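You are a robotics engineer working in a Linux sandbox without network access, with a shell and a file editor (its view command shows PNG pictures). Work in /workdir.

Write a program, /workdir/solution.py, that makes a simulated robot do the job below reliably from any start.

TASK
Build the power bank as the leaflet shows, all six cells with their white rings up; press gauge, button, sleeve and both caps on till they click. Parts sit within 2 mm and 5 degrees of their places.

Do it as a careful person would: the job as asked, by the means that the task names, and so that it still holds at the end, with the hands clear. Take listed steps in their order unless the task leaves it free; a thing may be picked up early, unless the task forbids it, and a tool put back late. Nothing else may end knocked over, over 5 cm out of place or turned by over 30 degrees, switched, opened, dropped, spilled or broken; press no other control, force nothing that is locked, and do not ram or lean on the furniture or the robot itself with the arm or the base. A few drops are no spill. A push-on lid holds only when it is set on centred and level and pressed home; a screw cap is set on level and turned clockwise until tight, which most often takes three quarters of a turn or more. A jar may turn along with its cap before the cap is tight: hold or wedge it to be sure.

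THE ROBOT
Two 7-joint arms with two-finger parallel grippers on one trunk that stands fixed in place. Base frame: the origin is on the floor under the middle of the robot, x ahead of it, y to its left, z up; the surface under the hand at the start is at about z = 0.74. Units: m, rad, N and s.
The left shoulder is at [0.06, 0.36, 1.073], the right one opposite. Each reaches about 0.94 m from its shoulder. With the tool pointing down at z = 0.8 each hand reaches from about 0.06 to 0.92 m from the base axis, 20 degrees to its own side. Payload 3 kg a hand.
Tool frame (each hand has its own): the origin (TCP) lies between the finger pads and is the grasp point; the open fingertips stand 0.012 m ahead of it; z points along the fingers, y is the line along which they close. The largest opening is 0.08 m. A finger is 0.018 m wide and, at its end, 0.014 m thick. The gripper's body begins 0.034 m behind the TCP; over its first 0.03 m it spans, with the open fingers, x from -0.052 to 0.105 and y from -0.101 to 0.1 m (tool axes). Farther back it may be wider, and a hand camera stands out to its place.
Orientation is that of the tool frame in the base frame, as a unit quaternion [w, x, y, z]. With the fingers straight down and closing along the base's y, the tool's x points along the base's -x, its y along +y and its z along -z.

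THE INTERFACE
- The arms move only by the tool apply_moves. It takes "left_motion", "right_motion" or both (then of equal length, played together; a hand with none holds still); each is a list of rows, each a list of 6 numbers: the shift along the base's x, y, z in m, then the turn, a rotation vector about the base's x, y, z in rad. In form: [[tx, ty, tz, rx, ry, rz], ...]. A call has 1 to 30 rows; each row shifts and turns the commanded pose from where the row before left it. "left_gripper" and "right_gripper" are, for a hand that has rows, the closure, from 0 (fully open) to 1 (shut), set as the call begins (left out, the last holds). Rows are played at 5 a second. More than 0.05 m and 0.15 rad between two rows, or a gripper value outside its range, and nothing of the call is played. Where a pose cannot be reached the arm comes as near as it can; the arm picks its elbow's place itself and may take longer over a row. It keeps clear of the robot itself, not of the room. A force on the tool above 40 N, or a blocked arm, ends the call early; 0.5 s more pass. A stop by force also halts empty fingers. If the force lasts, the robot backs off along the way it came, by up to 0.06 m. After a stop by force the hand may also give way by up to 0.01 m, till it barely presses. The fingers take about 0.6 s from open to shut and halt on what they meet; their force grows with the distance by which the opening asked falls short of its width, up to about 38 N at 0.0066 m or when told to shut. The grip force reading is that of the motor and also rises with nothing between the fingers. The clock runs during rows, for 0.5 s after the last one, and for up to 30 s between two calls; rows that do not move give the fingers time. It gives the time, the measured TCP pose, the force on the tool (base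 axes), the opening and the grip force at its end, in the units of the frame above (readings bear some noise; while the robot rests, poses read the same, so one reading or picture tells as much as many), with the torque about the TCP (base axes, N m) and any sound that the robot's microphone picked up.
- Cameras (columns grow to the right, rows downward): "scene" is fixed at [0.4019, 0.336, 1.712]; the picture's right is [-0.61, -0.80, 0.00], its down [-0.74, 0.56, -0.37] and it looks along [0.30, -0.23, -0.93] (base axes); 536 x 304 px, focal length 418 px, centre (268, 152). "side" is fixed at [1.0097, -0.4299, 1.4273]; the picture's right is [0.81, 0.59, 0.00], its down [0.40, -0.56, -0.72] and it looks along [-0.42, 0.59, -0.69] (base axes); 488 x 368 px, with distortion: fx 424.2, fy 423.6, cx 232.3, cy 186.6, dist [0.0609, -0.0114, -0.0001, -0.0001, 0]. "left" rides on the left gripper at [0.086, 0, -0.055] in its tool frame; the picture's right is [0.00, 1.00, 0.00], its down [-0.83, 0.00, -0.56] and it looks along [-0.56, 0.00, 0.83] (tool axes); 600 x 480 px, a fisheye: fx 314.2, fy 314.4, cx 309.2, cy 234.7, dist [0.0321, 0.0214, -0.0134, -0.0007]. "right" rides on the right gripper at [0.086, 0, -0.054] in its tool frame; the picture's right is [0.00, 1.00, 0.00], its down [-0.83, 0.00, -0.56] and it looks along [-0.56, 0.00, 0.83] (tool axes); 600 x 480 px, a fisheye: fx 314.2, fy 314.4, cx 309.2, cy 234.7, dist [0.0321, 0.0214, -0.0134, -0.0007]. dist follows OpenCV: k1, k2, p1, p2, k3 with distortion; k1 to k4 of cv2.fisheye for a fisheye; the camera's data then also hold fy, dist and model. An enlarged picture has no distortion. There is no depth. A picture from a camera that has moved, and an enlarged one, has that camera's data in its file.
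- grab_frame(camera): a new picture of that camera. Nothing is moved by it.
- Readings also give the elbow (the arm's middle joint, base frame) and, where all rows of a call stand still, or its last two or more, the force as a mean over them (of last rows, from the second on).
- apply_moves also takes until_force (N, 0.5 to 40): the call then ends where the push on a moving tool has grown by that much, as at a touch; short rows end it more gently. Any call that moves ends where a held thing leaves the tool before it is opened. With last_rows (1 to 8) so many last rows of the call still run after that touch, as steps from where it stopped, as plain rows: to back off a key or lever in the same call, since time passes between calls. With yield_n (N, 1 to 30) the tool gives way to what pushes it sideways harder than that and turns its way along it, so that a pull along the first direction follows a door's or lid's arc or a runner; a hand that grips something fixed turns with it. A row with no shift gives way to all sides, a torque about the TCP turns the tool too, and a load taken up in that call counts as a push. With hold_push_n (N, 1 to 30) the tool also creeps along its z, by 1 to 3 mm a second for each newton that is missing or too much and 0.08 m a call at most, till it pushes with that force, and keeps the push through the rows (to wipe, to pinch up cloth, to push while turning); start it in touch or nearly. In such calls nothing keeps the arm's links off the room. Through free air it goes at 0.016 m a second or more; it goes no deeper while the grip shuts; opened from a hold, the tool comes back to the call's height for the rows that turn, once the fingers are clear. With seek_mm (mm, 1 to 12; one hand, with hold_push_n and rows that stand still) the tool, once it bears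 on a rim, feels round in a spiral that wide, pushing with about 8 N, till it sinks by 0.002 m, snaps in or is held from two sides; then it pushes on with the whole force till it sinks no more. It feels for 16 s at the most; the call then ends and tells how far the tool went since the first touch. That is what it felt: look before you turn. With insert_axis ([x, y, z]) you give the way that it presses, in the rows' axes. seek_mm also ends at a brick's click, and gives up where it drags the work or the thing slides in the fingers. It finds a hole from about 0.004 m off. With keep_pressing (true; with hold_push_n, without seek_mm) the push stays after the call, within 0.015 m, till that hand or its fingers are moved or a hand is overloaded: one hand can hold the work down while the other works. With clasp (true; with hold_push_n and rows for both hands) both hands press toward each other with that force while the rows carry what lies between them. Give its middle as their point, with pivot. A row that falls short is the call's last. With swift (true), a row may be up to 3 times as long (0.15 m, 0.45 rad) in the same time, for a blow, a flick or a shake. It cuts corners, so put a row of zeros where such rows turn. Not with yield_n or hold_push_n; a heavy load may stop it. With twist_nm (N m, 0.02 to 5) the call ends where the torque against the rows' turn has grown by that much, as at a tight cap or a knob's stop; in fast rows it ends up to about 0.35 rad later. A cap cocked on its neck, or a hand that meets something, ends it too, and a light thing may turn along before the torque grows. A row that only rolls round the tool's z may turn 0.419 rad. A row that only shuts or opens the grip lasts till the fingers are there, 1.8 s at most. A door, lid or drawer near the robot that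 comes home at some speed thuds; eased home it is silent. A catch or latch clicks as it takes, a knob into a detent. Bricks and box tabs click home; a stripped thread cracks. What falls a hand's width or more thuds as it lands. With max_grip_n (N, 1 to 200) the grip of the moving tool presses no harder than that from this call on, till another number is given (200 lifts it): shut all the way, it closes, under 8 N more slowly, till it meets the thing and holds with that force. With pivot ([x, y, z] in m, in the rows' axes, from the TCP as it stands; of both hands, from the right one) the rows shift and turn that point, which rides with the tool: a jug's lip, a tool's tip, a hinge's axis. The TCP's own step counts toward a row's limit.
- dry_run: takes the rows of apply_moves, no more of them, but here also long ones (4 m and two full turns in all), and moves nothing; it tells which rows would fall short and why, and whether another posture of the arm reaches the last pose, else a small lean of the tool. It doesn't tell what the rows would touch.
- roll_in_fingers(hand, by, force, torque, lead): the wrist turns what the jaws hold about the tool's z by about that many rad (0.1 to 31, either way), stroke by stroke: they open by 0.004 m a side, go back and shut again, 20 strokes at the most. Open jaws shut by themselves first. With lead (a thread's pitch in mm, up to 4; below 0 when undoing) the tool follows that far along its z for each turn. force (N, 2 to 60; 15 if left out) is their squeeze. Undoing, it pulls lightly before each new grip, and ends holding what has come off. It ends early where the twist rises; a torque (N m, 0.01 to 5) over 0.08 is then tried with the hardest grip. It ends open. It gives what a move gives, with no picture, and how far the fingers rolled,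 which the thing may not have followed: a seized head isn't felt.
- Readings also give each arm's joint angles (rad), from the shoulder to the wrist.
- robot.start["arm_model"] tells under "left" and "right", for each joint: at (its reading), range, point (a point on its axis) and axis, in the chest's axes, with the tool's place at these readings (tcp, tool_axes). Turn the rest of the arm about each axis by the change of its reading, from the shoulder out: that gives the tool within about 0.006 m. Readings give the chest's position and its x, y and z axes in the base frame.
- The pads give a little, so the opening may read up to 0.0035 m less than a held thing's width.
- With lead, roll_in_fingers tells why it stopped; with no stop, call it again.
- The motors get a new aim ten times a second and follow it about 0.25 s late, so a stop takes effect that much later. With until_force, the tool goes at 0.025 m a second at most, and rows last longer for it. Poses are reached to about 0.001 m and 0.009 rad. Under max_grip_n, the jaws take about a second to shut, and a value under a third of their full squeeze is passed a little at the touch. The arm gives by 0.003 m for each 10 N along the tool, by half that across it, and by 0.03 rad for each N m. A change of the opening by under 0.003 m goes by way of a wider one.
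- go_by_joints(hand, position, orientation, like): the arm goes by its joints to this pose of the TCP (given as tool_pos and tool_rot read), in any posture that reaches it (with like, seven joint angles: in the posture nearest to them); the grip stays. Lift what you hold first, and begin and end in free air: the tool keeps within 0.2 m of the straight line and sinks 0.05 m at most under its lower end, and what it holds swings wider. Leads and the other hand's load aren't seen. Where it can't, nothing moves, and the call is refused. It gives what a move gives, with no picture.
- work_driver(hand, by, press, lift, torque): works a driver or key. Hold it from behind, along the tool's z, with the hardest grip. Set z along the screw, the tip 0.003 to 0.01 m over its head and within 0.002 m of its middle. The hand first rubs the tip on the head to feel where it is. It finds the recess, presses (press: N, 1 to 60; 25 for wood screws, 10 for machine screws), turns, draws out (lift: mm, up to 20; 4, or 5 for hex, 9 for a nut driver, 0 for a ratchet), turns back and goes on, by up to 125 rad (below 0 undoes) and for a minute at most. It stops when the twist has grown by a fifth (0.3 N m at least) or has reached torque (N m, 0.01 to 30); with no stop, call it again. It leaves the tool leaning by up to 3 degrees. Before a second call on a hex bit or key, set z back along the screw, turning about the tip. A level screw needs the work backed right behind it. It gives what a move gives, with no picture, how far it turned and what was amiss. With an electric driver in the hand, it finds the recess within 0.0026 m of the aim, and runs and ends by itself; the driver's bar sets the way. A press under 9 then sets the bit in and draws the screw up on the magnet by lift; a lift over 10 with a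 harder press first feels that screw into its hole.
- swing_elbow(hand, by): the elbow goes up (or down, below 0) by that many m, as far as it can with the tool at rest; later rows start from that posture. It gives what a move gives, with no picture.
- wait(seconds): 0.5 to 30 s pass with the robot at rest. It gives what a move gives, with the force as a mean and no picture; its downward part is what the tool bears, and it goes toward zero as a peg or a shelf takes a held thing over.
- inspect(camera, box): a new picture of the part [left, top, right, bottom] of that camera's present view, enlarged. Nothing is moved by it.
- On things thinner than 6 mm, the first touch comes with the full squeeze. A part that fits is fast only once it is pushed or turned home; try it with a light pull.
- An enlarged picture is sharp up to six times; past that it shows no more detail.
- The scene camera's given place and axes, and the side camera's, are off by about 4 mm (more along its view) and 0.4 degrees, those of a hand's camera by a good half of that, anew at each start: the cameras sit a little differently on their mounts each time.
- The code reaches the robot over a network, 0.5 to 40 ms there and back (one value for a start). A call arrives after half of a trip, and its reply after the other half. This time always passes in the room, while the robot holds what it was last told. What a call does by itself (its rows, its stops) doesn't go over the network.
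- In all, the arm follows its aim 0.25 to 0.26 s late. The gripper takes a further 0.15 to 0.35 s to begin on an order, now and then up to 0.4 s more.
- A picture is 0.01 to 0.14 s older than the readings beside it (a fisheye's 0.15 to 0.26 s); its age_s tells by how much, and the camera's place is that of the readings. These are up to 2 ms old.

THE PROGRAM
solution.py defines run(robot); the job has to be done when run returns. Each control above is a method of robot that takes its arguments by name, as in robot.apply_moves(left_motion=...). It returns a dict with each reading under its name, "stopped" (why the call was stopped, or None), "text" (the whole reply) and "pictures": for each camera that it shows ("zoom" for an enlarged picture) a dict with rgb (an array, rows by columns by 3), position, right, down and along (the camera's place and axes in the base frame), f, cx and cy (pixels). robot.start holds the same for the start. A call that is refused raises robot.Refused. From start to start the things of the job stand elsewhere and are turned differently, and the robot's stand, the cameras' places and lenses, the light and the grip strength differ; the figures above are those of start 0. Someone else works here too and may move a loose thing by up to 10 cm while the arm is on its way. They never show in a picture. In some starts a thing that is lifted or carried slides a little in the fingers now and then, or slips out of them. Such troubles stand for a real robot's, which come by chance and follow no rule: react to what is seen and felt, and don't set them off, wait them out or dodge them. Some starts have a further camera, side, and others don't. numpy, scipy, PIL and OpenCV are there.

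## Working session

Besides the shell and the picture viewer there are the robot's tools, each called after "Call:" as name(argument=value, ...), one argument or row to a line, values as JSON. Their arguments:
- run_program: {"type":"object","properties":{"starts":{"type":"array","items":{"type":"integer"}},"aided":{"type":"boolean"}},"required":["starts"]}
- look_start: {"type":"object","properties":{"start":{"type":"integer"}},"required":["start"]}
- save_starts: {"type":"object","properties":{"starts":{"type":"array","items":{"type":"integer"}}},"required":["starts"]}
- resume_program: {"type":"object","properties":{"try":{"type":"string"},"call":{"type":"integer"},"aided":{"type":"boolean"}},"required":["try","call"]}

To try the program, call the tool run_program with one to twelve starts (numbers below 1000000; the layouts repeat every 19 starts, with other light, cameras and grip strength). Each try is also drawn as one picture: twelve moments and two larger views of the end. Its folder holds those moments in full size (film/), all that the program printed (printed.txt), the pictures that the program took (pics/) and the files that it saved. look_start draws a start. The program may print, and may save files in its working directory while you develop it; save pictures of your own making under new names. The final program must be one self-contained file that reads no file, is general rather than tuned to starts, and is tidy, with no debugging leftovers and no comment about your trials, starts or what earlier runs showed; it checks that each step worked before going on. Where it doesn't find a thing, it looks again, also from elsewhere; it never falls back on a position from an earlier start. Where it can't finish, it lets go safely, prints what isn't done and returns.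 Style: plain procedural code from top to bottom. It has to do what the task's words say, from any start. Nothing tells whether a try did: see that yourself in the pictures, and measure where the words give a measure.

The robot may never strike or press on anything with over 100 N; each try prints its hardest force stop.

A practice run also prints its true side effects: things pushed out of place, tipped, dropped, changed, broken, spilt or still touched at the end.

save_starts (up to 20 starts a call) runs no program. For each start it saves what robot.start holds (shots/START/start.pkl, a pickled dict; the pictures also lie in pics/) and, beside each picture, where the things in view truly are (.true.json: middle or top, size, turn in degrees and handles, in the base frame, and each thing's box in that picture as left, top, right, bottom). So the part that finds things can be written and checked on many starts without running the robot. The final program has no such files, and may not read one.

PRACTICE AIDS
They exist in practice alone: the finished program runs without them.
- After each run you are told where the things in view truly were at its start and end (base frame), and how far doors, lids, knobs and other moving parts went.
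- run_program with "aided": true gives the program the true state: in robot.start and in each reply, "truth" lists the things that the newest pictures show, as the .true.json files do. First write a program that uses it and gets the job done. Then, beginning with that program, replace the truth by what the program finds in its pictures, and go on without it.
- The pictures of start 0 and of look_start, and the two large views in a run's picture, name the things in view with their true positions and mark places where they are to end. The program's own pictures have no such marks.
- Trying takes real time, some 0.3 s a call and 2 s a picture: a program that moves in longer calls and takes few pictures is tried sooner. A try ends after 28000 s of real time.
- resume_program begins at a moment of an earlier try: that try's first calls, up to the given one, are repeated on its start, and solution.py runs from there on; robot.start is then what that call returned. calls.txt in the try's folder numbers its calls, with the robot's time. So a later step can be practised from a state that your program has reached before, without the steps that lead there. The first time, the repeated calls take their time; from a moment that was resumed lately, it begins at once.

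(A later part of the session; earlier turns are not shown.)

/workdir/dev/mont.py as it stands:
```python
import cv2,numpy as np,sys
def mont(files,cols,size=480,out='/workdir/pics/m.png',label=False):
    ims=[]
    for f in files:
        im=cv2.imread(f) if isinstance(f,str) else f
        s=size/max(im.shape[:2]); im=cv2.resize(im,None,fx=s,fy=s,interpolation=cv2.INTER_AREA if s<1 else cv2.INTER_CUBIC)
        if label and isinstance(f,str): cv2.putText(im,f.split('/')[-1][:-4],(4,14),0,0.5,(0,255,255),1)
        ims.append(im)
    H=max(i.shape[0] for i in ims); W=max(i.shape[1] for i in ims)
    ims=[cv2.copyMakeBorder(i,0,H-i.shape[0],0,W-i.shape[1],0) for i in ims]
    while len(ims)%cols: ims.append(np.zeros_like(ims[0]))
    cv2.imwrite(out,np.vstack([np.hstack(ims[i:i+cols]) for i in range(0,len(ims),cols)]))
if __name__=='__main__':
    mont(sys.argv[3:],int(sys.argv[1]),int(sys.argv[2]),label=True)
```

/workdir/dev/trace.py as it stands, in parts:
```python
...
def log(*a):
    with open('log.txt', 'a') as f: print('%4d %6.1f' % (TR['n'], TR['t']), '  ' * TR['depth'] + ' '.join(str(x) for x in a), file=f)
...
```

Call:
run_program(
  starts=[18,3,8,1,9,11,17,5],
  aided=true,
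)

```text
start 18: the program ran to its end; ended at 2639 s after 1420 calls; force stops 0; side effects: none; picture: runs/020_start18/film.png
truly, at the start (base frame, m): case foot middle [0.773, 0.153, 0.745], turned -111.0 degrees; green contact board middle [0.785, 0.255, 0.755], turned -90.0 degrees; grey cell spacer middle [0.743, 0.33, 0.751], turned -24.0 degrees; red cell spacer middle [0.826, 0.44, 0.753], turned -108.0 degrees; round cell middle [0.562, 0.258, 0.772], turned 128.0 degrees; round cell middle [0.62, 0.133, 0.772], turned -61.0 degrees; round cell middle [0.716, 0.483, 0.772], turned -161.0 degrees; round cell middle [0.635, 0.222, 0.777], turned -122.0 degrees; round cell middle [0.643, 0.263, 0.777], turned -5.0 degrees; round cell middle [0.703, 0.43, 0.777], turned 36.0 degrees; yellow contact board middle [0.647, 0.039, 0.755], turned -93.0 degrees; blue power board middle [0.624, -0.093, 0.751], turned 136.0 degrees; charge gauge middle [0.555, 0.016, 0.745], turned -175.0 degrees; orange button middle [0.686, 0.138, 0.745], turned -93.0 degrees; case sleeve middle [0.75, -0.162, 0.785], turned -179.0 degrees; top cap middle [0.736, 0.002, 0.749], turned -129.0 degrees
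truly, at the end (base frame, m): case foot middle [0.753, 0.135, 0.745], turned -119.0 degrees; green contact board middle [0.754, 0.135, 0.745], turned -119.0 degrees; grey cell spacer middle [0.753, 0.135, 0.751], turned -119.0 degrees; red cell spacer middle [0.753, 0.135, 0.812], turned -118.0 degrees; round cell middle [0.758, 0.145, 0.779], turned -163.0 degrees; round cell middle [0.73, 0.136, 0.779], turned -73.0 degrees; round cell middle [0.748, 0.127, 0.779], turned -106.0 degrees; round cell middle [0.776, 0.135, 0.779], turned -88.0 degrees; round cell middle [0.739, 0.154, 0.779], turned -25.0 degrees; round cell middle [0.766, 0.117, 0.779], turned 6.0 degrees; yellow contact board middle [0.753, 0.135, 0.814], turned -119.0 degrees; blue power board middle [0.753, 0.135, 0.821], turned 61.0 degrees; charge gauge middle [0.753, 0.135, 0.821], turned -119.0 degrees; orange button middle [0.773, 0.124, 0.824], turned 139.0 degrees; case sleeve middle [0.753, 0.135, 0.784], turned 61.0 degrees; top cap middle [0.753, 0.135, 0.824], turned 61.0 degrees
Trouble with the top cap: the top cap has slid in the fingers.
Trouble with the dust cap: the left arm was stopped: stopped in row 6 (left hand): the force on the tool changed by as much as was asked; the commanded pose now lies on the row's line, as far along as the tool got.
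Trouble with the dust cap: the left arm was stopped: stopped in row 6 (left hand): the force on the tool changed by as much as was asked; the commanded pose now lies on the row's line, as far along as the tool got.
Trouble with the dust cap: the dust cap doesn't come nearer to its place.
Trouble with the dust cap: the dust cap doesn't come nearer to its place.
Trouble with the dust cap: the dust cap doesn't come nearer to its place.
Trouble with the dust cap: the fingers missed the dust cap.
Not done: dust cap.

start 3: the program ran to its end; ended at 1134 s after 623 calls; force stops 0; side effects: none; picture: runs/020_start3/film.png
truly, at the start (base frame, m): case foot middle [0.797, 0.149, 0.745], turned -100.0 degrees; green contact board middle [0.785, 0.255, 0.755], turned -90.0 degrees; grey cell spacer middle [0.762, 0.465, 0.749], turned -174.0 degrees; red cell spacer middle [0.585, 0.481, 0.751], turned -146.0 degrees; round cell middle [0.684, 0.154, 0.772], turned -135.0 degrees; round cell middle [0.557, 0.239, 0.772], turned 45.0 degrees; round cell middle [0.883, 0.452, 0.772], turned -125.0 degrees; round cell middle [0.606, 0.198, 0.772], turned -43.0 degrees; round cell middle [0.553, 0.34, 0.772], turned -92.0 degrees; round cell middle [0.707, 0.495, 0.772], turned -25.0 degrees; yellow contact board middle [0.635, 0.045, 0.755], turned -90.0 degrees; blue power board middle [0.788, -0.124, 0.76], turned 125.0 degrees; charge gauge middle [0.724, -0.155, 0.748], turned 47.0 degrees; orange button middle [0.55, -0.044, 0.745], turned 123.0 degrees; case sleeve middle [0.612, 0.128, 0.78], turned 176.0 degrees; top cap middle [0.62, -0.111, 0.749], turned 125.0 degrees
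truly, at the end (base frame, m): case foot middle [0.708, -0.017, 0.75], turned 123.0 degrees; green contact board middle [0.708, -0.017, 0.75], turned -57.0 degrees; grey cell spacer middle [0.708, -0.017, 0.756], turned 123.0 degrees; red cell spacer middle [0.709, -0.017, 0.817], turned -57.0 degrees; round cell middle [0.714, -0.026, 0.784], turned 179.0 degrees; round cell middle [0.721, 0.003, 0.784], turned 89.0 degrees; round cell middle [0.697, -0.037, 0.784], turned 156.0 degrees; round cell middle [0.731, -0.014, 0.784], turned 27.0 degrees; round cell middle [0.764, -0.061, 0.754], turned 16.0 degrees; round cell middle [0.703, -0.008, 0.784], turned -91.0 degrees; yellow contact board middle [0.709, -0.017, 0.819], turned -57.0 degrees; blue power board middle [0.709, -0.017, 0.826], turned 123.0 degrees; charge gauge middle [0.709, -0.017, 0.826], turned 123.0 degrees; orange button middle [0.728, -0.004, 0.829], turned 118.0 degrees; case sleeve middle [0.708, -0.017, 0.789], turned -57.0 degrees; top cap middle [0.708, -0.017, 0.83], turned 123.0 degrees
Trouble with the foot: the fingers missed the foot.
Trouble with the foot: the fingers missed the foot.
Trouble with the cell: the cell has slid in the fingers.
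Trouble with the cell: the left arm fell short.
The power bank is built.

start 8: the program ran to its end; ended at 875 s after 519 calls; force stops 0; side effects: pb bung is still touched; picture: runs/020_start8/film.png
truly, at the start (base frame, m): case foot middle [0.806, 0.15, 0.745], turned 109.0 degrees; green contact board middle [0.785, 0.255, 0.755], turned -90.0 degrees; grey cell spacer middle [0.737, 0.323, 0.751], turned -85.0 degrees; red cell spacer middle [0.79, 0.519, 0.748], turned 9.0 degrees; round cell middle [0.669, 0.435, 0.777], turned 19.0 degrees; round cell middle [0.721, 0.228, 0.777], turned 61.0 degrees; round cell middle [0.787, 0.399, 0.777], turned -69.0 degrees; round cell middle [0.696, 0.189, 0.772], turned -97.0 degrees; round cell middle [0.627, 0.51, 0.772], turned 19.0 degrees; round cell middle [0.574, 0.14, 0.772], turned -155.0 degrees; yellow contact board middle [0.622, 0.04, 0.755], turned -88.0 degrees; blue power board middle [0.64, 0.143, 0.746], turned -167.0 degrees; charge gauge middle [0.594, -0.213, 0.745], turned -62.0 degrees; orange button middle [0.584, 0.181, 0.745], turned 123.0 degrees; case sleeve middle [0.751, -0.214, 0.78], turned 75.0 degrees; top cap middle [0.701, -0.086, 0.749], turned -35.0 degrees
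truly, at the end (base frame, m): case foot middle [0.713, 0.008, 0.75], turned 57.0 degrees; green contact board middle [0.713, 0.009, 0.75], turned 57.0 degrees; grey cell spacer middle [0.714, 0.008, 0.756], turned -123.0 degrees; red cell spacer middle [0.714, 0.008, 0.817], turned -123.0 degrees; round cell middle [0.708, 0.0, 0.784], turned 72.0 degrees; round cell middle [0.725, -0.012, 0.784], turned 30.0 degrees; round cell middle [0.69, 0.011, 0.784], turned -97.0 degrees; round cell middle [0.702, 0.029, 0.784], turned -158.0 degrees; round cell middle [0.737, 0.005, 0.784], turned 22.0 degrees; round cell middle [0.719, 0.017, 0.784], turned -73.0 degrees; yellow contact board middle [0.714, 0.008, 0.819], turned -123.0 degrees; blue power board middle [0.714, 0.008, 0.826], turned 57.0 degrees; charge gauge middle [0.714, 0.008, 0.826], turned -122.0 degrees; orange button middle [0.733, -0.005, 0.829], turned 107.0 degrees; case sleeve middle [0.713, 0.008, 0.789], turned 57.0 degrees; top cap middle [0.713, 0.008, 0.83], turned 57.0 degrees
The power bank is built.

start 1: the program ran to its end; ended at 2224 s after 1218 calls; force stops 0; side effects: none; picture: runs/020_start1/film.png
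truly, at the start (base frame, m): case foot middle [0.61, 0.195, 0.745], turned 64.0 degrees; green contact board middle [0.785, 0.305, 0.755], turned -90.0 degrees; grey cell spacer middle [0.613, 0.535, 0.746], turned -130.0 degrees; red cell spacer middle [0.856, 0.51, 0.751], turned 104.0 degrees; round cell middle [0.554, 0.126, 0.772], turned -89.0 degrees; round cell middle [0.773, 0.231, 0.772], turned -156.0 degrees; round cell middle [0.715, 0.303, 0.777], turned 80.0 degrees; round cell middle [0.77, 0.55, 0.772], turned -80.0 degrees; round cell middle [0.934, 0.455, 0.772], turned 98.0 degrees; round cell middle [0.651, 0.29, 0.777], turned 54.0 degrees; yellow contact board middle [0.635, 0.095, 0.755], turned -90.0 degrees; blue power board middle [0.705, 0.225, 0.746], turned 111.0 degrees; charge gauge middle [0.687, -0.086, 0.75], turned 73.0 degrees; orange button middle [0.718, 0.114, 0.75], turned 162.0 degrees; case sleeve middle [0.914, -0.076, 0.78], turned 103.0 degrees; top cap middle [0.799, 0.127, 0.749], turned -18.0 degrees
truly, at the end (base frame, m): case foot middle [0.622, -0.056, 0.75], turned 89.0 degrees; green contact board middle [0.621, -0.057, 0.75], turned -91.0 degrees; grey cell spacer middle [0.622, -0.057, 0.756], turned -91.0 degrees; red cell spacer middle [0.622, -0.057, 0.817], turned 89.0 degrees; round cell middle [0.642, -0.067, 0.784], turned -58.0 degrees; round cell middle [0.601, -0.067, 0.784], turned -153.0 degrees; round cell middle [0.622, -0.046, 0.784], turned -3.0 degrees; round cell middle [0.622, -0.067, 0.784], turned 179.0 degrees; round cell middle [0.642, -0.047, 0.784], turned -108.0 degrees; round cell middle [0.601, -0.046, 0.784], turned 9.0 degrees; yellow contact board middle [0.621, -0.057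, 0.819], turned -91.0 degrees; blue power board middle [0.621, -0.057, 0.826], turned 89.0 degrees; charge gauge middle [0.621, -0.057, 0.826], turned -91.0 degrees; orange button middle [0.644, -0.057, 0.829], turned 175.0 degrees; case sleeve middle [0.774, -0.007, 0.782], turned -1.0 degrees; top cap middle [0.799, 0.127, 0.749], turned -18.0 degrees
Trouble with the foot: the fingers missed the foot.
Trouble with the foot: the fingers missed the foot.
Trouble with the cell: the cell has slid in the fingers.
Trouble with the cell: the cell is not between the fingers.
Trouble with the cell: the cell doesn't come nearer to its place.
Trouble with the cell: something is in the way of the cell.
Trouble with the cell: the cell doesn't come nearer to its place.
Trouble with the sleeve: the sleeve is not between the fingers.
Trouble with the sleeve: the left arm fell short.
Trouble with the sleeve: the left arm fell short.
Trouble with the sleeve: the left arm fell short.
Trouble with the sleeve: the left arm fell short.
Trouble with the sleeve: the left arm fell short.
Not done: sleeve, top cap, dust cap.

start 9: the program ran to its end; ended at 1007 s after 616 calls; force stops 0; side effects: none; picture: runs/020_start9/film.png
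truly, at the start (base frame, m): case foot middle [0.78, 0.176, 0.745], turned -103.0 degrees; green contact board middle [0.79, 0.27, 0.755], turned -92.0 degrees; grey cell spacer middle [0.773, 0.327, 0.751], turned 86.0 degrees; red cell spacer middle [0.853, 0.431, 0.753], turned -152.0 degrees; round cell middle [0.673, 0.182, 0.772], turned 94.0 degrees; round cell middle [0.552, 0.349, 0.772], turned -22.0 degrees; round cell middle [0.779, 0.424, 0.777], turned 79.0 degrees; round cell middle [0.675, 0.134, 0.772], turned -129.0 degrees; round cell middle [0.713, 0.5, 0.772], turned 6.0 degrees; round cell middle [0.601, 0.186, 0.772], turned 75.0 degrees; yellow contact board middle [0.635, 0.045, 0.755], turned -90.0 degrees; blue power board middle [0.577, -0.163, 0.749], turned 50.0 degrees; charge gauge middle [0.884, -0.116, 0.745], turned 49.0 degrees; orange button middle [0.699, 0.001, 0.75], turned -45.0 degrees; case sleeve middle [0.734, -0.089, 0.785], turned -134.0 degrees; top cap middle [0.754, 0.069, 0.749], turned -2.0 degrees
truly, at the end (base frame, m): case foot middle [0.785, 0.168, 0.745], turned 60.0 degrees; green contact board middle [0.785, 0.168, 0.745], turned 60.0 degrees; grey cell spacer middle [0.785, 0.167, 0.751], turned 60.0 degrees; red cell spacer middle [0.785, 0.167, 0.812], turned -120.0 degrees; round cell middle [0.772, 0.187, 0.779], turned 45.0 degrees; round cell middle [0.79, 0.176, 0.779], turned 38.0 degrees; round cell middle [0.762, 0.169, 0.779], turned 38.0 degrees; round cell middle [0.809, 0.166, 0.779], turned -97.0 degrees; round cell middle [0.798, 0.148, 0.779], turned -28.0 degrees; round cell middle [0.78, 0.158, 0.779], turned 151.0 degrees; yellow contact board middle [0.784, 0.167, 0.814],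 turned -120.0 degrees; blue power board middle [0.784, 0.167, 0.821], turned 60.0 degrees; charge gauge middle [0.884, -0.116, 0.745], turned 49.0 degrees; orange button middle [0.699, 0.001, 0.75], turned -45.0 degrees; case sleeve middle [0.652, -0.102, 0.785], turned -90.0 degrees; top cap middle [0.754, 0.069, 0.749], turned -2.0 degrees
Trouble with the gauge: there is no way to take the gauge.
Trouble with the gauge: there is no way to take the gauge.
Trouble with the gauge: there is no way to take the gauge.
Trouble with the gauge: there is no way to take the gauge.
Trouble with the gauge: the right arm fell short.
Trouble with the gauge: there is no way to take the gauge.
Not done: gauge, button, sleeve, top cap, dust cap.

start 11: the program ran to its end; ended at 983 s after 600 calls; force stops 0; side effects: none; picture: runs/020_start11/film.png
truly, at the start (base frame, m): case foot middle [0.71, 0.161, 0.745], turned 49.0 degrees; green contact board middle [0.784, 0.269, 0.755], turned -91.0 degrees; grey cell spacer middle [0.6, 0.465, 0.75], turned -29.0 degrees; red cell spacer middle [0.831, 0.426, 0.753], turned -112.0 degrees; round cell middle [0.693, 0.457, 0.777], turned 60.0 degrees; round cell middle [0.55, 0.297, 0.772], turned 177.0 degrees; round cell middle [0.646, 0.361, 0.777], turned -115.0 degrees; round cell middle [0.794, 0.52, 0.772], turned 87.0 degrees; round cell middle [0.678, 0.246, 0.777], turned -104.0 degrees; round cell middle [0.753, 0.368, 0.777], turned 118.0 degrees; yellow contact board middle [0.635, 0.045, 0.755], turned -90.0 degrees; blue power board middle [0.611, 0.199, 0.749], turned -148.0 degrees; charge gauge middle [0.753, -0.194, 0.745], turned -45.0 degrees; orange button middle [0.759,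 -0.135, 0.75], turned -108.0 degrees; case sleeve middle [0.756, -0.059, 0.785], turned -76.0 degrees; top cap middle [0.78, 0.04, 0.749], turned -90.0 degrees
truly, at the end (base frame, m): case foot middle [0.604, 0.113, 0.745], turned 90.0 degrees; green contact board middle [0.604, 0.113, 0.745], turned 89.0 degrees; grey cell spacer middle [0.604, 0.113, 0.751], turned -90.0 degrees; red cell spacer middle [0.604, 0.113, 0.812], turned -90.0 degrees; round cell middle [0.582, 0.103, 0.779], turned 47.0 degrees; round cell middle [0.582, 0.123, 0.779], turned 143.0 degrees; round cell middle [0.625, 0.103, 0.779], turned -119.0 degrees; round cell middle [0.625, 0.123, 0.779], turned -61.0 degrees; round cell middle [0.604, 0.123, 0.779], turned -178.0 degrees; round cell middle [0.603, 0.103, 0.779], turned 33.0 degrees; yellow contact board middle [0.635, 0.045, 0.755], turned -90.0 degrees; blue power board middle [0.611, 0.199, 0.749], turned -148.0 degrees; charge gauge middle [0.753, -0.194, 0.745], turned -45.0 degrees; orange button middle [0.759, -0.135, 0.75], turned -108.0 degrees; case sleeve middle [0.756, -0.059, 0.785], turned -76.0 degrees; top cap middle [0.78, 0.04, 0.749], turned -90.0 degrees
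Trouble with the green: the green is not between the fingers.
Trouble with the yellow: there is no way to take the yellow.
Trouble with the yellow: there is no way to take the yellow.
Trouble with the yellow: there is no way to take the yellow.
Trouble with the yellow: there is no way to take the yellow.
Trouble with the yellow: there is no way to take the yellow.
Trouble with the yellow: there is no way to take the yellow.
Not done: yellow, blue, gauge, button, sleeve, top cap, dust cap.

start 17: the program ran to its end; ended at 1649 s after 939 calls; force stops 0; side effects: none; picture: runs/020_start17/film.png
truly, at the start (base frame, m): case foot middle [0.731, 0.241, 0.745], turned -91.0 degrees; green contact board middle [0.797, 0.379, 0.755], turned -87.0 degrees; grey cell spacer middle [0.746, 0.549, 0.751], turned 137.0 degrees; red cell spacer middle [0.596, 0.576, 0.751], turned -87.0 degrees; round cell middle [0.666, 0.271, 0.772], turned 4.0 degrees; round cell middle [0.718, 0.338, 0.777], turned -168.0 degrees; round cell middle [0.601, 0.231, 0.772], turned -25.0 degrees; round cell middle [0.654, 0.351, 0.777], turned 108.0 degrees; round cell middle [0.673, 0.621, 0.772], turned -89.0 degrees; round cell middle [0.772, 0.304, 0.772], turned 2.0 degrees; yellow contact board middle [0.635, 0.145, 0.755], turned -90.0 degrees; blue power board middle [0.648, 0.12, 0.761], turned 147.0 degrees; charge gauge middle [0.813, 0.292, 0.745], turned 128.0 degrees; orange button middle [0.669, 0.236, 0.745], turned 127.0 degrees; case sleeve middle [0.593, -0.102, 0.78], turned 139.0 degrees; top cap middle [0.778, -0.104, 0.744], turned -90.0 degrees
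truly, at the end (base frame, m): case foot middle [0.705, 0.015, 0.75], turned -180.0 degrees; green contact board middle [0.704, 0.015, 0.75], turned 0.0 degrees; grey cell spacer middle [0.714, 0.015, 0.778], turned -1.0 degrees; red cell spacer middle [0.596, 0.576, 0.751], turned -87.0 degrees; round cell middle [0.742, -0.006, 0.761], turned -93.0 degrees; round cell middle [0.742, 0.036, 0.761], turned 81.0 degrees; round cell middle [0.79, 0.015, 0.765], turned -153.0 degrees; round cell middle [0.813, -0.065, 0.749], turned 90.0 degrees; round cell middle [0.741, 0.015, 0.761], turned -89.0 degrees; round cell middle [0.594, 0.107, 0.777], turned -127.0 degrees; yellow contact board middle [0.635, 0.145, 0.755], turned -90.0 degrees; blue power board middle [0.648, 0.12, 0.761], turned 147.0 degrees; charge gauge middle [0.813, 0.292, 0.745], turned 128.0 degrees; orange button middle [0.669, 0.236, 0.745], turned 127.0 degrees; case sleeve middle [0.593, -0.102, 0.78], turned 139.0 degrees; top cap middle [0.778, -0.107, 0.744], turned -90.0 degrees
Trouble with the foot: the fingers missed the foot.
Trouble with the foot: the fingers missed the foot.
Trouble with the foot: the fingers missed the foot.
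Trouble with the foot: the fingers missed the foot.
Trouble with the foot: the foot has moved.
Trouble with the cell: the power bank is not where it was.
Trouble with the cell: the power bank is not where it was.
Trouble with the cell: the power bank is not where it was.
Trouble with the cell: the power bank is not where it was.
Trouble with the cell: the power bank is not where it was.
Trouble with the cell: the power bank is not where it was.
Not done: cell, red, yellow, blue, gauge, button, sleeve, top cap, dust cap.

start 5: the program ran to its end; ended at 984 s after 551 calls; force stops 0; side effects: none; picture: runs/020_start5/film.png
truly, at the start (base frame, m): case foot middle [0.684, 0.165, 0.745], turned -75.0 degrees; green contact board middle [0.785, 0.255, 0.755], turned -90.0 degrees; grey cell spacer middle [0.754, 0.349, 0.751], turned 39.0 degrees; red cell spacer middle [0.845, 0.41, 0.752], turned 0.0 degrees; round cell middle [0.808, 0.116, 0.772], turned 37.0 degrees; round cell middle [0.64, 0.265, 0.777], turned 51.0 degrees; round cell middle [0.606, 0.164, 0.772], turned -166.0 degrees; round cell middle [0.72, 0.25, 0.777], turned -23.0 degrees; round cell middle [0.794, 0.175, 0.772], turned -61.0 degrees; round cell middle [0.73, 0.473, 0.772], turned -17.0 degrees; yellow contact board middle [0.636, 0.045, 0.755], turned -90.0 degrees; blue power board middle [0.582, 0.068, 0.756], turned -130.0 degrees; charge gauge middle [0.692, 0.105, 0.745], turned 166.0 degrees; orange button middle [0.596, -0.2, 0.745], turned 11.0 degrees; case sleeve middle [0.787, -0.176, 0.783], turned 86.0 degrees; top cap middle [0.765, -0.035, 0.749], turned -123.0 degrees
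truly, at the end (base frame, m): case foot middle [0.635, 0.148, 0.745], turned -90.0 degrees; green contact board middle [0.635, 0.148, 0.745], turned 89.0 degrees; grey cell spacer middle [0.635, 0.148, 0.751], turned 89.0 degrees; red cell spacer middle [0.635, 0.149, 0.812], turned -91.0 degrees; round cell middle [0.656, 0.158, 0.779], turned -76.0 degrees; round cell middle [0.635, 0.159, 0.779], turned -32.0 degrees; round cell middle [0.655, 0.138, 0.779], turned -148.0 degrees; round cell middle [0.635, 0.138, 0.779], turned -103.0 degrees; round cell middle [0.614, 0.159, 0.779], turned -95.0 degrees; round cell middle [0.614, 0.138, 0.779], turned -24.0 degrees; yellow contact board middle [0.635, 0.148, 0.814], turned -90.0 degrees; blue power board middle [0.634, 0.149, 0.821], turned 89.0 degrees; charge gauge middle [0.634, 0.149, 0.822], turned 89.0 degrees; orange button middle [0.657, 0.149, 0.825], turned 62.0 degrees; case sleeve middle [0.635, 0.148, 0.784], turned 90.0 degrees; top cap middle [0.635, 0.148, 0.824], turned 90.0 degrees
The power bank is built.
```

```bash
cd /workdir; for s in 18 3 8 1 9 11 17 5; do tail -1 runs/020_start$s/log.txt; done; cat > dev/lg.sh <<'EOF'
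#!/bin/sh
# usage: lg.sh run from to [all]
awk -v a=$2 -v b=$3 '$1>=a && $1<=b' /workdir/runs/$1/log.txt | grep -v '^ *[0-9]* *[0-9.]*     \(cell tray\|board tray\|leaflet\)' | { [ -n "$4" ] && cat || grep -v "refine\|  grip (\|let_go done\|set_down done"; } | cut -c1-${W:-190}
EOF
cat > dev/mv.sh <<'EOF'
#!/bin/sh
awk -v a=$2 -v b=$3 '$1>=a && $1<=b' /workdir/runs/$1/moves.txt | sed 's/: the force on the tool changed by.*//; s/ (left hand)//; s/ (right hand)//' | cut -c1-${W:-190}
EOF
chmod +x dev/*.sh; grep -n "STEP\|##\|>> Tr" runs/020_start8/log.txt | cut -c1-100; dev/mv.sh 020_start8 490 530
```

```text
1420 2638.8 END real 4930
 623 1134.1 END real 2989
 519  874.8 END real 2174
1218 2224.3 END real 4418
 616 1006.9 END real 2298
 600  983.3 END real 2216
 939 1649.2 END real 3651
 551  984.5 END real 2332
24:  47   48.2 ==== STEP 0 foot real 261
45:  69  114.8 ==== STEP 1 green real 357
71: 103  161.2 ==== STEP 2 grey real 446
126: 161  276.2 ==== STEP 3 cell real 735
153: 184  314.8 ==== STEP 4 cell real 808
180: 209  352.4 ==== STEP 5 cell real 877
207: 232  387.6 ==== STEP 6 cell real 945
234: 252  420.4 ==== STEP 7 cell real 1008
261: 276  458.0 ==== STEP 8 cell real 1083
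288: 300  498.2 ==== STEP 9 red real 1161
315: 324  540.4 ==== STEP 10 yellow real 1268
342: 349  575.9 ==== STEP 11 blue real 1345
370: 376  613.8 ==== STEP 12 gauge real 1436
395: 399  659.7     ## heard: snap
404: 404  664.9 ==== STEP 13 button real 1540
423: 423  701.1     ## heard: snap
432: 428  706.5 ==== STEP 14 sleeve real 1627
457: 455  757.1     ## heard: snap
466: 461  764.7 ==== STEP 15 top cap real 1791
488: 482  802.5     ## heard: pop
489: 484  807.1     ## heard: snap
498: 489  812.8 ==== STEP 16 dust cap real 1957
519: 511  857.8     ## heard: pop
521: 512  860.8     ## heard: snap
 490  820.2 r move<travel<use 25 (400.30 -448.60 1020.60) yaw -0.11 tilt 0.11 F [0.3 0.  0.5] gap 58.6/0 
 491  825.2 l move<travel<go_over<examine 22 (759.90 160.60 844.20) yaw 25.54 tilt 0.16 F [0.  0.4 0.5] gap 18.2/0 
 492  826.4 l move<travel<go_over<examine 3 (761.20 165.30 842.30) yaw 25.54 tilt 0.16 F [-1.1  1.   0.4] gap 18.2/0 
 494  829.6 l move<travel<examine 12 (714.20 139.90 821.80) yaw -49.03 tilt 0.36 F [0.3 0.1 0.9] gap 18.2/0 
 495  830.7 l move<travel<examine 3 (712.40 136.90 823.50) yaw -49.03 tilt 0.32 F [ 0.1  0.4 -0.2] gap 18.2/0 
 497  834.5 l move<travel<take 14 (708.10 140.50 780.30) yaw 25.77 tilt 0.26 F [ 0.   0.1 -0.8] gap 18.2/0 
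 499  837.0 l move<take 8 (709.60 141.40 762.70) yaw 25.77 tilt 0.26 F [ 0.3 -0.4 -0.7] gap 18.2/0 
 500  838.9 l take 5 (709.60 141.40 762.60) yaw 25.29 tilt 0.16 F [-0.2  0.6  0.5] gap 11.2/42 
 501  840.4 l move<take 5 (710.20 141.70 775.90) yaw 25.29 tilt 0.16 F [-0.3  0.   0.3] gap 11.2/41 
 502  844.3 l move<travel<go_over<aim 16 (751.20 -21.60 950.50) yaw -33.61 tilt 0.26 F [-0.7 -0.4 -0.2] gap 11.2/40 
 505  847.4 l move<travel<aim<insert 9 (692.50 24.20 862.30) yaw -34.69 tilt 3.13 F [0.2 0.3 0.1] gap 11.2/41 
 506  848.5 l move<aim<insert 3 (692.20 23.90 862.20) yaw -34.22 tilt 3.13 F [-0.4 -0.2 -0.9] gap 11.2/42 
 508  850.1 l feel_in<insert 3 (694.00 22.30 857.00) yaw -34.48 tilt 4.07 F [-0.2  0.4 -0.1] gap 11.2/41 
 509  852.3 l lower<feel_in<insert 16 (693.10 21.60 852.30) yaw -34.58 tilt 4.07 F [-0.6  0.6  0.2] gap 11.2/42 stopped in row 8
 510  855.2 l lower<feel_in<insert 12 (693.90 21.30 849.30) yaw -34.58 tilt 3.98 F [-3.   1.8  7.8] gap 11.2/42 
 511  857.8 l lower<feel_in<insert 10 (694.30 21.00 848.90) yaw -34.58 tilt 4.43 F [-6.2  3.4 20. ] gap 11.2/41 heard: pop
 512  860.8 l let_go<insert 5 (694.80 20.90 849.50) yaw -34.58 tilt 4.43 F [-0.2  0.3 -0.6] gap 18.5/3 heard: snap
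 513  862.2 l move<let_go<insert 4 (693.50 19.50 852.90) yaw -34.58 tilt 3.96 F [-0.6  0.   0.1] gap 18.7/3 
 514  863.5 l move<let_go<insert 4 (693.90 22.40 866.10) yaw -34.58 tilt 4.43 F [0.1 0.8 0. ] gap 18.7/3 
 516  865.8 l move<travel<go_over<sits_right 8 (735.80 -7.90 934.10) yaw -34.58 tilt 4.32 F [-0.7  0.6 -0.2] gap 18.7/3 
 518  869.2 l move<go_home<clear_hands 7 (735.50 -7.90 974.00) yaw -34.58 tilt 4.43 F [ 0.5 -0.5 -0.1] gap 18.7/3 
 519  874.8 l move<travel<go_home<clear_hands 25 (400.30 452.40 1018.30) yaw 0.11 tilt 0.16 F [-0.5  0.8 -0.1] gap 18.7/2 
```

View /workdir/runs/020_start8/film.png

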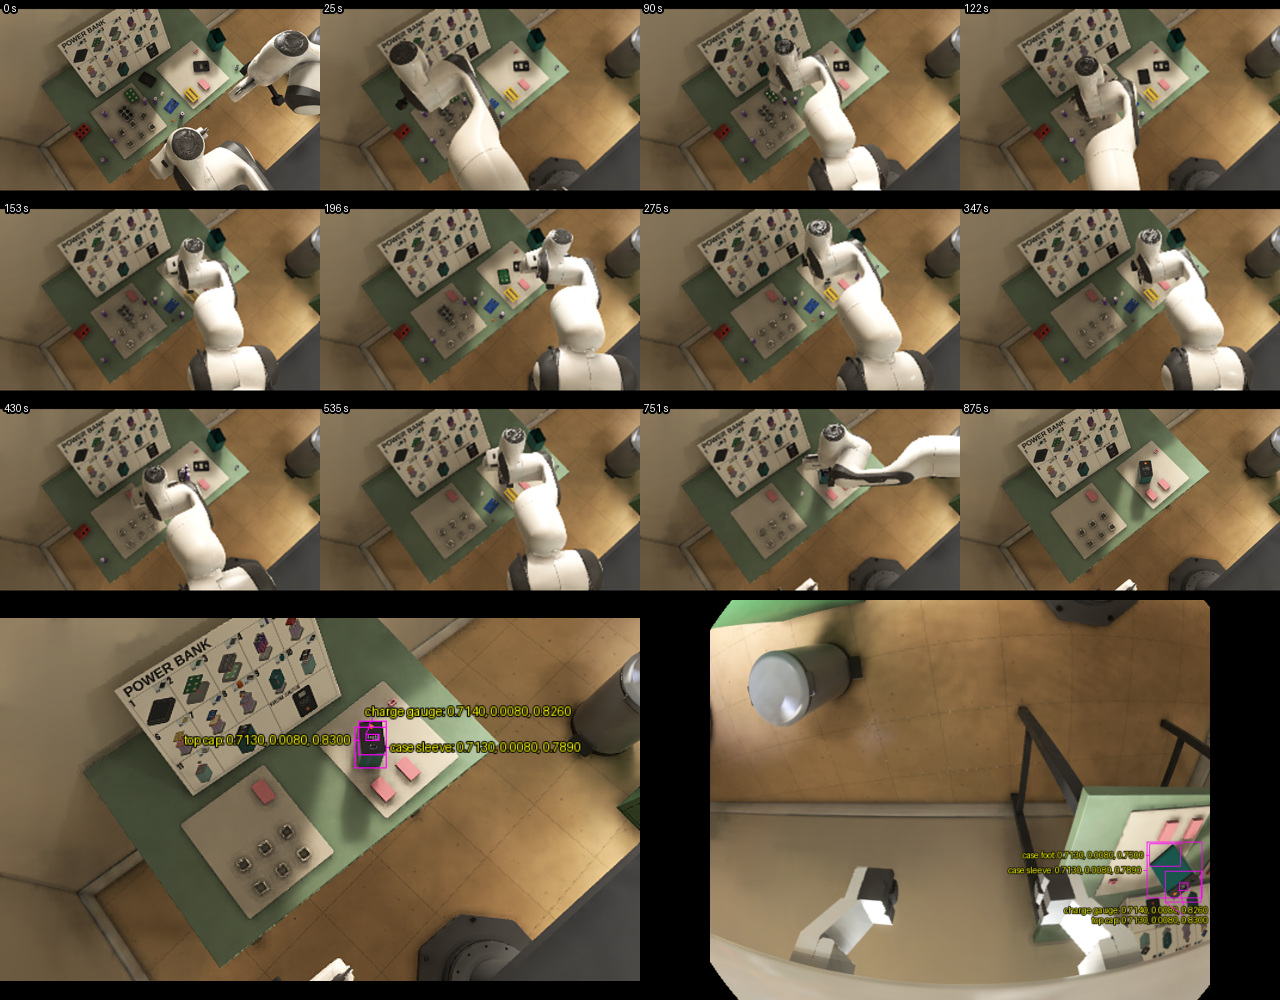

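```bash
cd /workdir; dev/lg.sh 020_start8 461 520 all;  dev/mv.sh 020_start8 476 489; python3 dev/mont.py 4 400 $(ls runs/020_start8/v/*.jpg | tail -16)
```

```text
 461  764.7     refine foot+green+grey+cell+cell+cell [459, 461]  s=0.45 n=2964 (714.45 9.04 745.10) yaw 56.09 tilt 0.10
 461  764.7     refine sleeve [459, 461] STEADY s=0.43 n=640 (714.19 8.37 749.18) yaw 56.98 tilt 0.12
 461  764.7     refine sleeve [459, 461] ASKEW s=0.47 n=652 (714.20 8.44 749.55) yaw 57.04 tilt 0.02
 461  764.7   SITS_RIGHT sleeve (714.19 8.37 749.18) yaw 56.98 tilt 0.12 err [ 0.3 -0.6  0.2] yaw -0.0 T0 flat True 1.5s
 461  764.7 INSERT sleeve (714.19 8.37 749.18) yaw 56.98 tilt 0.12 err [ 0.3 -0.6  0.2] yaw -0.0 T0 flat  3.6s
 461  764.7 >> The sleeve is in place.
 461  764.7 ==== STEP 15 top cap real 1791
 461  764.7 PLAN top cap : top cap right seat cost 1.0 from (701.00 -85.85 746.01) yaw -35.49 tilt 0.86 to (714.30 8.49 825.18) yaw 56.98 tilt 0.12 w 52 m 0.003 tool (701.03 -86.08 762.01) y
 463  769.9   refine top cap [463] NEAR s=0.78 n=261 (700.63 -85.12 746.09) yaw -35.51 tilt 0.09
 463  769.9   refine top cap [463] LEVEL s=0.67 n=238 (700.72 -85.03 745.04) yaw -35.47 tilt 0.02
 465  773.1   refine top cap [463, 465] LOOSE s=0.56 n=532 (700.53 -85.19 746.61) yaw -35.47 tilt 0.49
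 465  773.1   refine top cap [463, 465] LEVEL s=0.35 n=492 (700.86 -85.14 745.01) yaw -35.40 tilt 0.01
 465  773.1   choose top cap (700.53 -85.21 746.68) yaw -35.47 tilt 0.53
 465  773.1 EXAMINE top cap (700.53 -85.21 746.68) yaw -35.47 tilt 0.53 err [-0.5  0.8  1.2] yaw 0.5 T0   0.8s
 465  773.1 PLAN top cap : top cap right seat cost 1.0 from (700.53 -85.21 746.68) yaw -35.47 tilt 0.53 to (714.30 8.49 825.18) yaw 56.98 tilt 0.12 w 52 m 0.003 tool (700.60 -85.08 762.68) y
 468  778.2   refine top cap [463, 465, 468] NEAR s=0.52 n=792 (699.98 -85.86 746.45) yaw -35.54 tilt 0.37
 468  778.2   refine top cap [463, 465, 468] LEVEL s=0.31 n=733 (701.07 -85.00 745.02) yaw -35.52 tilt 0.02
 468  778.2   refine top cap [468] STEADY s=0.64 n=262 (700.10 -85.78 746.33) yaw -35.71 tilt 0.36
 473  785.9 TAKE top cap (699.67 -84.97 758.93) yaw -35.49 tilt 0.35 err [-0.3  0.1  0.4] yaw -0.5 T0   0.5s
 475  790.2       refine top cap [475] IN_GRIP s=0.63 n=236 (677.31 31.67 922.33) yaw 56.83 tilt 0.30
 475  790.2       refine top cap [475] SLID s=0.62 n=236 (677.32 31.66 922.33) yaw 56.83 tilt 0.32
 475  790.2     grip (0.11 -0.01 16.22) yaw 89.93 tilt 0.17
 476  790.2     refine foot+green+grey+cell+cell+cell [476] LEVEL s=0.62 n=1601 (712.04 9.09 745.11) yaw 56.06 tilt 0.10
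 479  794.6       refine top cap [479] IN_GRIP s=0.59 n=236 (711.53 7.84 844.03) yaw 56.80 tilt 0.32
 479  794.6       refine top cap [479] SLID s=0.59 n=236 (711.52 7.84 844.03) yaw 56.80 tilt 0.32
 479  794.6     grip (0.11 -0.02 16.24) yaw 89.93 tilt 0.18
 479  794.6     refine sleeve [479] STEADY s=0.61 n=162 (712.07 8.55 749.28) yaw 56.97 tilt 0.14
 479  794.6   AIM top cap (711.53 7.84 844.03) yaw 56.80 tilt 0.32 err [-1.5 -0.2  0.5] yaw -0.2 T0   1.6s
 482  802.5     ## heard: pop
 484  807.1     ## heard: snap
 484  807.1   feel_in done 
 486  810.4   let_go done 
 489  812.8     refine foot+green+grey+cell+cell+cell [487, 489]  s=0.50 n=1996 (711.38 8.46 745.20) yaw 55.93 tilt 0.17
 489  812.8     refine top cap [487, 489] STEADY s=0.25 n=472 (711.63 8.11 825.32) yaw 57.36 tilt 0.15
 489  812.8     refine top cap [487, 489] ASKEW s=0.79 n=487 (711.77 8.35 827.59) yaw 57.25 tilt 0.07
 489  812.8   SITS_RIGHT top cap (711.77 8.35 827.59) yaw 57.25 tilt 0.07 err [-1.2  0.3  1.1] yaw 0.2 T0  False 1.5s
 489  812.8 INSERT top cap (711.00 7.95 825.28) yaw 56.82 tilt 0.14 err [-2.  -0.  -1.2] yaw -0.2 T0   3.6s
 489  812.8 >> The top cap is in place.
 489  812.8 ==== STEP 16 dust cap real 1957
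 489  812.8 PLAN dust cap : dust cap left seat cost 1.0 from (710.28 141.79 740.00) yaw 115.55 tilt 0.00 to (692.06 21.44 825.57) yaw 55.99 tilt 0.16 w 12 m 0.003 tool (710.28 141.79 762.50)
 493  826.4   refine dust cap [493] NEAR s=0.93 n=257 (710.60 141.71 739.51) yaw 115.98 tilt 0.52
 493  826.4   refine dust cap [493] LEVEL s=0.90 n=257 (710.40 141.63 740.00) yaw 115.89 tilt 0.00
 496  830.7   refine dust cap [493, 496] LOOSE s=0.63 n=499 (709.81 141.41 739.66) yaw 115.81 tilt 0.60
 496  830.7   refine dust cap [493, 496] LEVEL s=0.60 n=499 (709.71 141.36 739.99) yaw 115.82 tilt 0.00
 496  830.7 EXAMINE dust cap (709.71 141.36 739.99) yaw 115.82 tilt 0.00  flat  0.7s
 496  830.7 PLAN dust cap : dust cap left seat cost 0.8 from (709.71 141.36 739.99) yaw 115.82 tilt 0.00 to (692.06 21.44 825.57) yaw 55.99 tilt 0.16 w 12 m 0.003 tool (709.71 141.36 762.49)
 498  834.5   refine dust cap [493, 496, 498] NEAR s=0.64 n=741 (709.69 141.40 740.18) yaw 115.81 tilt 0.04
 498  834.5   refine dust cap [493, 496, 498] LEVEL s=0.63 n=748 (709.77 141.41 740.01) yaw 116.00 tilt 0.00
 498  834.5   refine dust cap [498] STEADY s=0.78 n=243 (709.98 141.51 740.00) yaw 115.53 tilt 0.02
 501  840.4 TAKE dust cap (710.53 141.91 753.30) yaw 115.29 tilt 0.14  flat  0.5s
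 503  844.3       refine dust cap [503] IN_GRIP s=0.51 n=98 (751.61 -21.47 927.86) yaw 56.53 tilt 2.94
 503  844.3       refine dust cap [503] SLID s=0.49 n=99 (751.52 -21.36 927.91) yaw 57.11 tilt 3.13
 503  844.3     grip (-0.42 0.03 22.57) yaw -90.18 tilt 2.92
 504  844.3     refine foot+green+grey+cell+cell+cell [504] LEVEL s=0.63 n=958 (713.31 8.51 745.20) yaw 56.06 tilt 0.17
 507  848.5       refine dust cap [507] IN_GRIP s=0.44 n=99 (693.73 23.25 839.31) yaw 56.53 tilt 0.69
 507  848.5       refine dust cap [507] SLID s=0.25 n=83 (693.15 23.52 843.65) yaw 56.40 tilt 6.23
 507  848.5     grip (-0.30 0.10 22.69) yaw -90.67 tilt 3.77
 507  848.5     refine blue+top cap [507] STEADY s=0.35 n=146 (714.65 7.34 819.44) yaw 56.31 tilt 0.14
 507  848.5   AIM dust cap (693.73 23.25 839.31) yaw 56.53 tilt 0.69  flat  1.2s
 511  857.8     ## heard: pop
 511  857.8   feel_in done 
 512  860.8     ## heard: snap
 514  863.5   let_go done 
 517  865.8     refine foot+green+grey+cell+cell+cell [515, 517]  s=0.35 n=1842 (714.35 7.48 745.21) yaw 56.45 tilt 0.15
 517  865.8     refine dust cap [515, 517] STEADY s=0.11 n=434 (695.59 21.36 825.58) yaw 56.45 tilt 0.14
 517  865.8     refine dust cap [515, 517] ASKEW s=0.37 n=159 (694.82 20.53 816.77) yaw 56.29 tilt 4.55
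 517  865.8   SITS_RIGHT dust cap (694.82 20.53 816.77) yaw 56.29 tilt 4.55  flat False 1.4s
 517  865.8 INSERT dust cap (694.93 20.27 825.58) yaw 56.51 tilt 0.14  flat  3.1s
 517  865.8 >> The dust cap is in place.
 519  874.8 clear_hands done 
 519  874.8 >> The power bank is built.
 519  874.8 END real 2174
 477  793.5 r move<travel<aim<insert 8 (714.10 8.40 859.70) yaw 146.65 tilt 0.11 F [ 0.4 -0.2 -0.4] gap 51.6/41 
 478  794.6 r move<aim<insert 3 (712.90 7.90 860.00) yaw 146.65 tilt 0.11 F [-0.3  0.2  0.4] gap 51.6/41 
 480  796.2 r feel_in<insert 3 (711.50 8.90 853.40) yaw 147.23 tilt 0.57 F [ 0.6 -0.5 -0.2] gap 51.6/41 
 481  799.5 r lower<feel_in<insert 19 (711.80 8.50 846.70) yaw 147.23 tilt 0.57 F [-0.3  0.2 -0.2] gap 51.6/40 stopped in row 14
 482  802.5 r lower<feel_in<insert 13 (711.80 9.10 844.60) yaw 147.23 tilt 0.41 F [-0.2 -0.2  2.6] gap 51.6/41 heard: pop | stopped in row 13
 483  803.6 r feel_in<insert 3 (712.20 8.20 852.80) yaw 147.23 tilt 0.47 F [-0.6 -0.3 -0.8] gap 51.6/41 
 484  807.1 r lower<feel_in<insert 19 (712.40 8.70 843.60) yaw 147.23 tilt 0.47 F [ 1.4 -0.8  1.4] gap 51.6/41 heard: snap | stopped in row 15
 485  809.1 r let_go<insert 5 (711.60 9.50 843.60) yaw 147.23 tilt 0.47 F [-0.6  0.3  0. ] gap 58.6/0 
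 486  810.4 r move<let_go<insert 4 (711.20 8.70 855.90) yaw 147.23 tilt 0.47 F [ 0.1 -0.5  0.6] gap 58.6/0 
 488  812.8 r move<travel<go_over<sits_right 9 (671.50 36.60 959.70) yaw 147.23 tilt 0.47 F [-0.7  0.  -0.4] gap 58.6/0 
```

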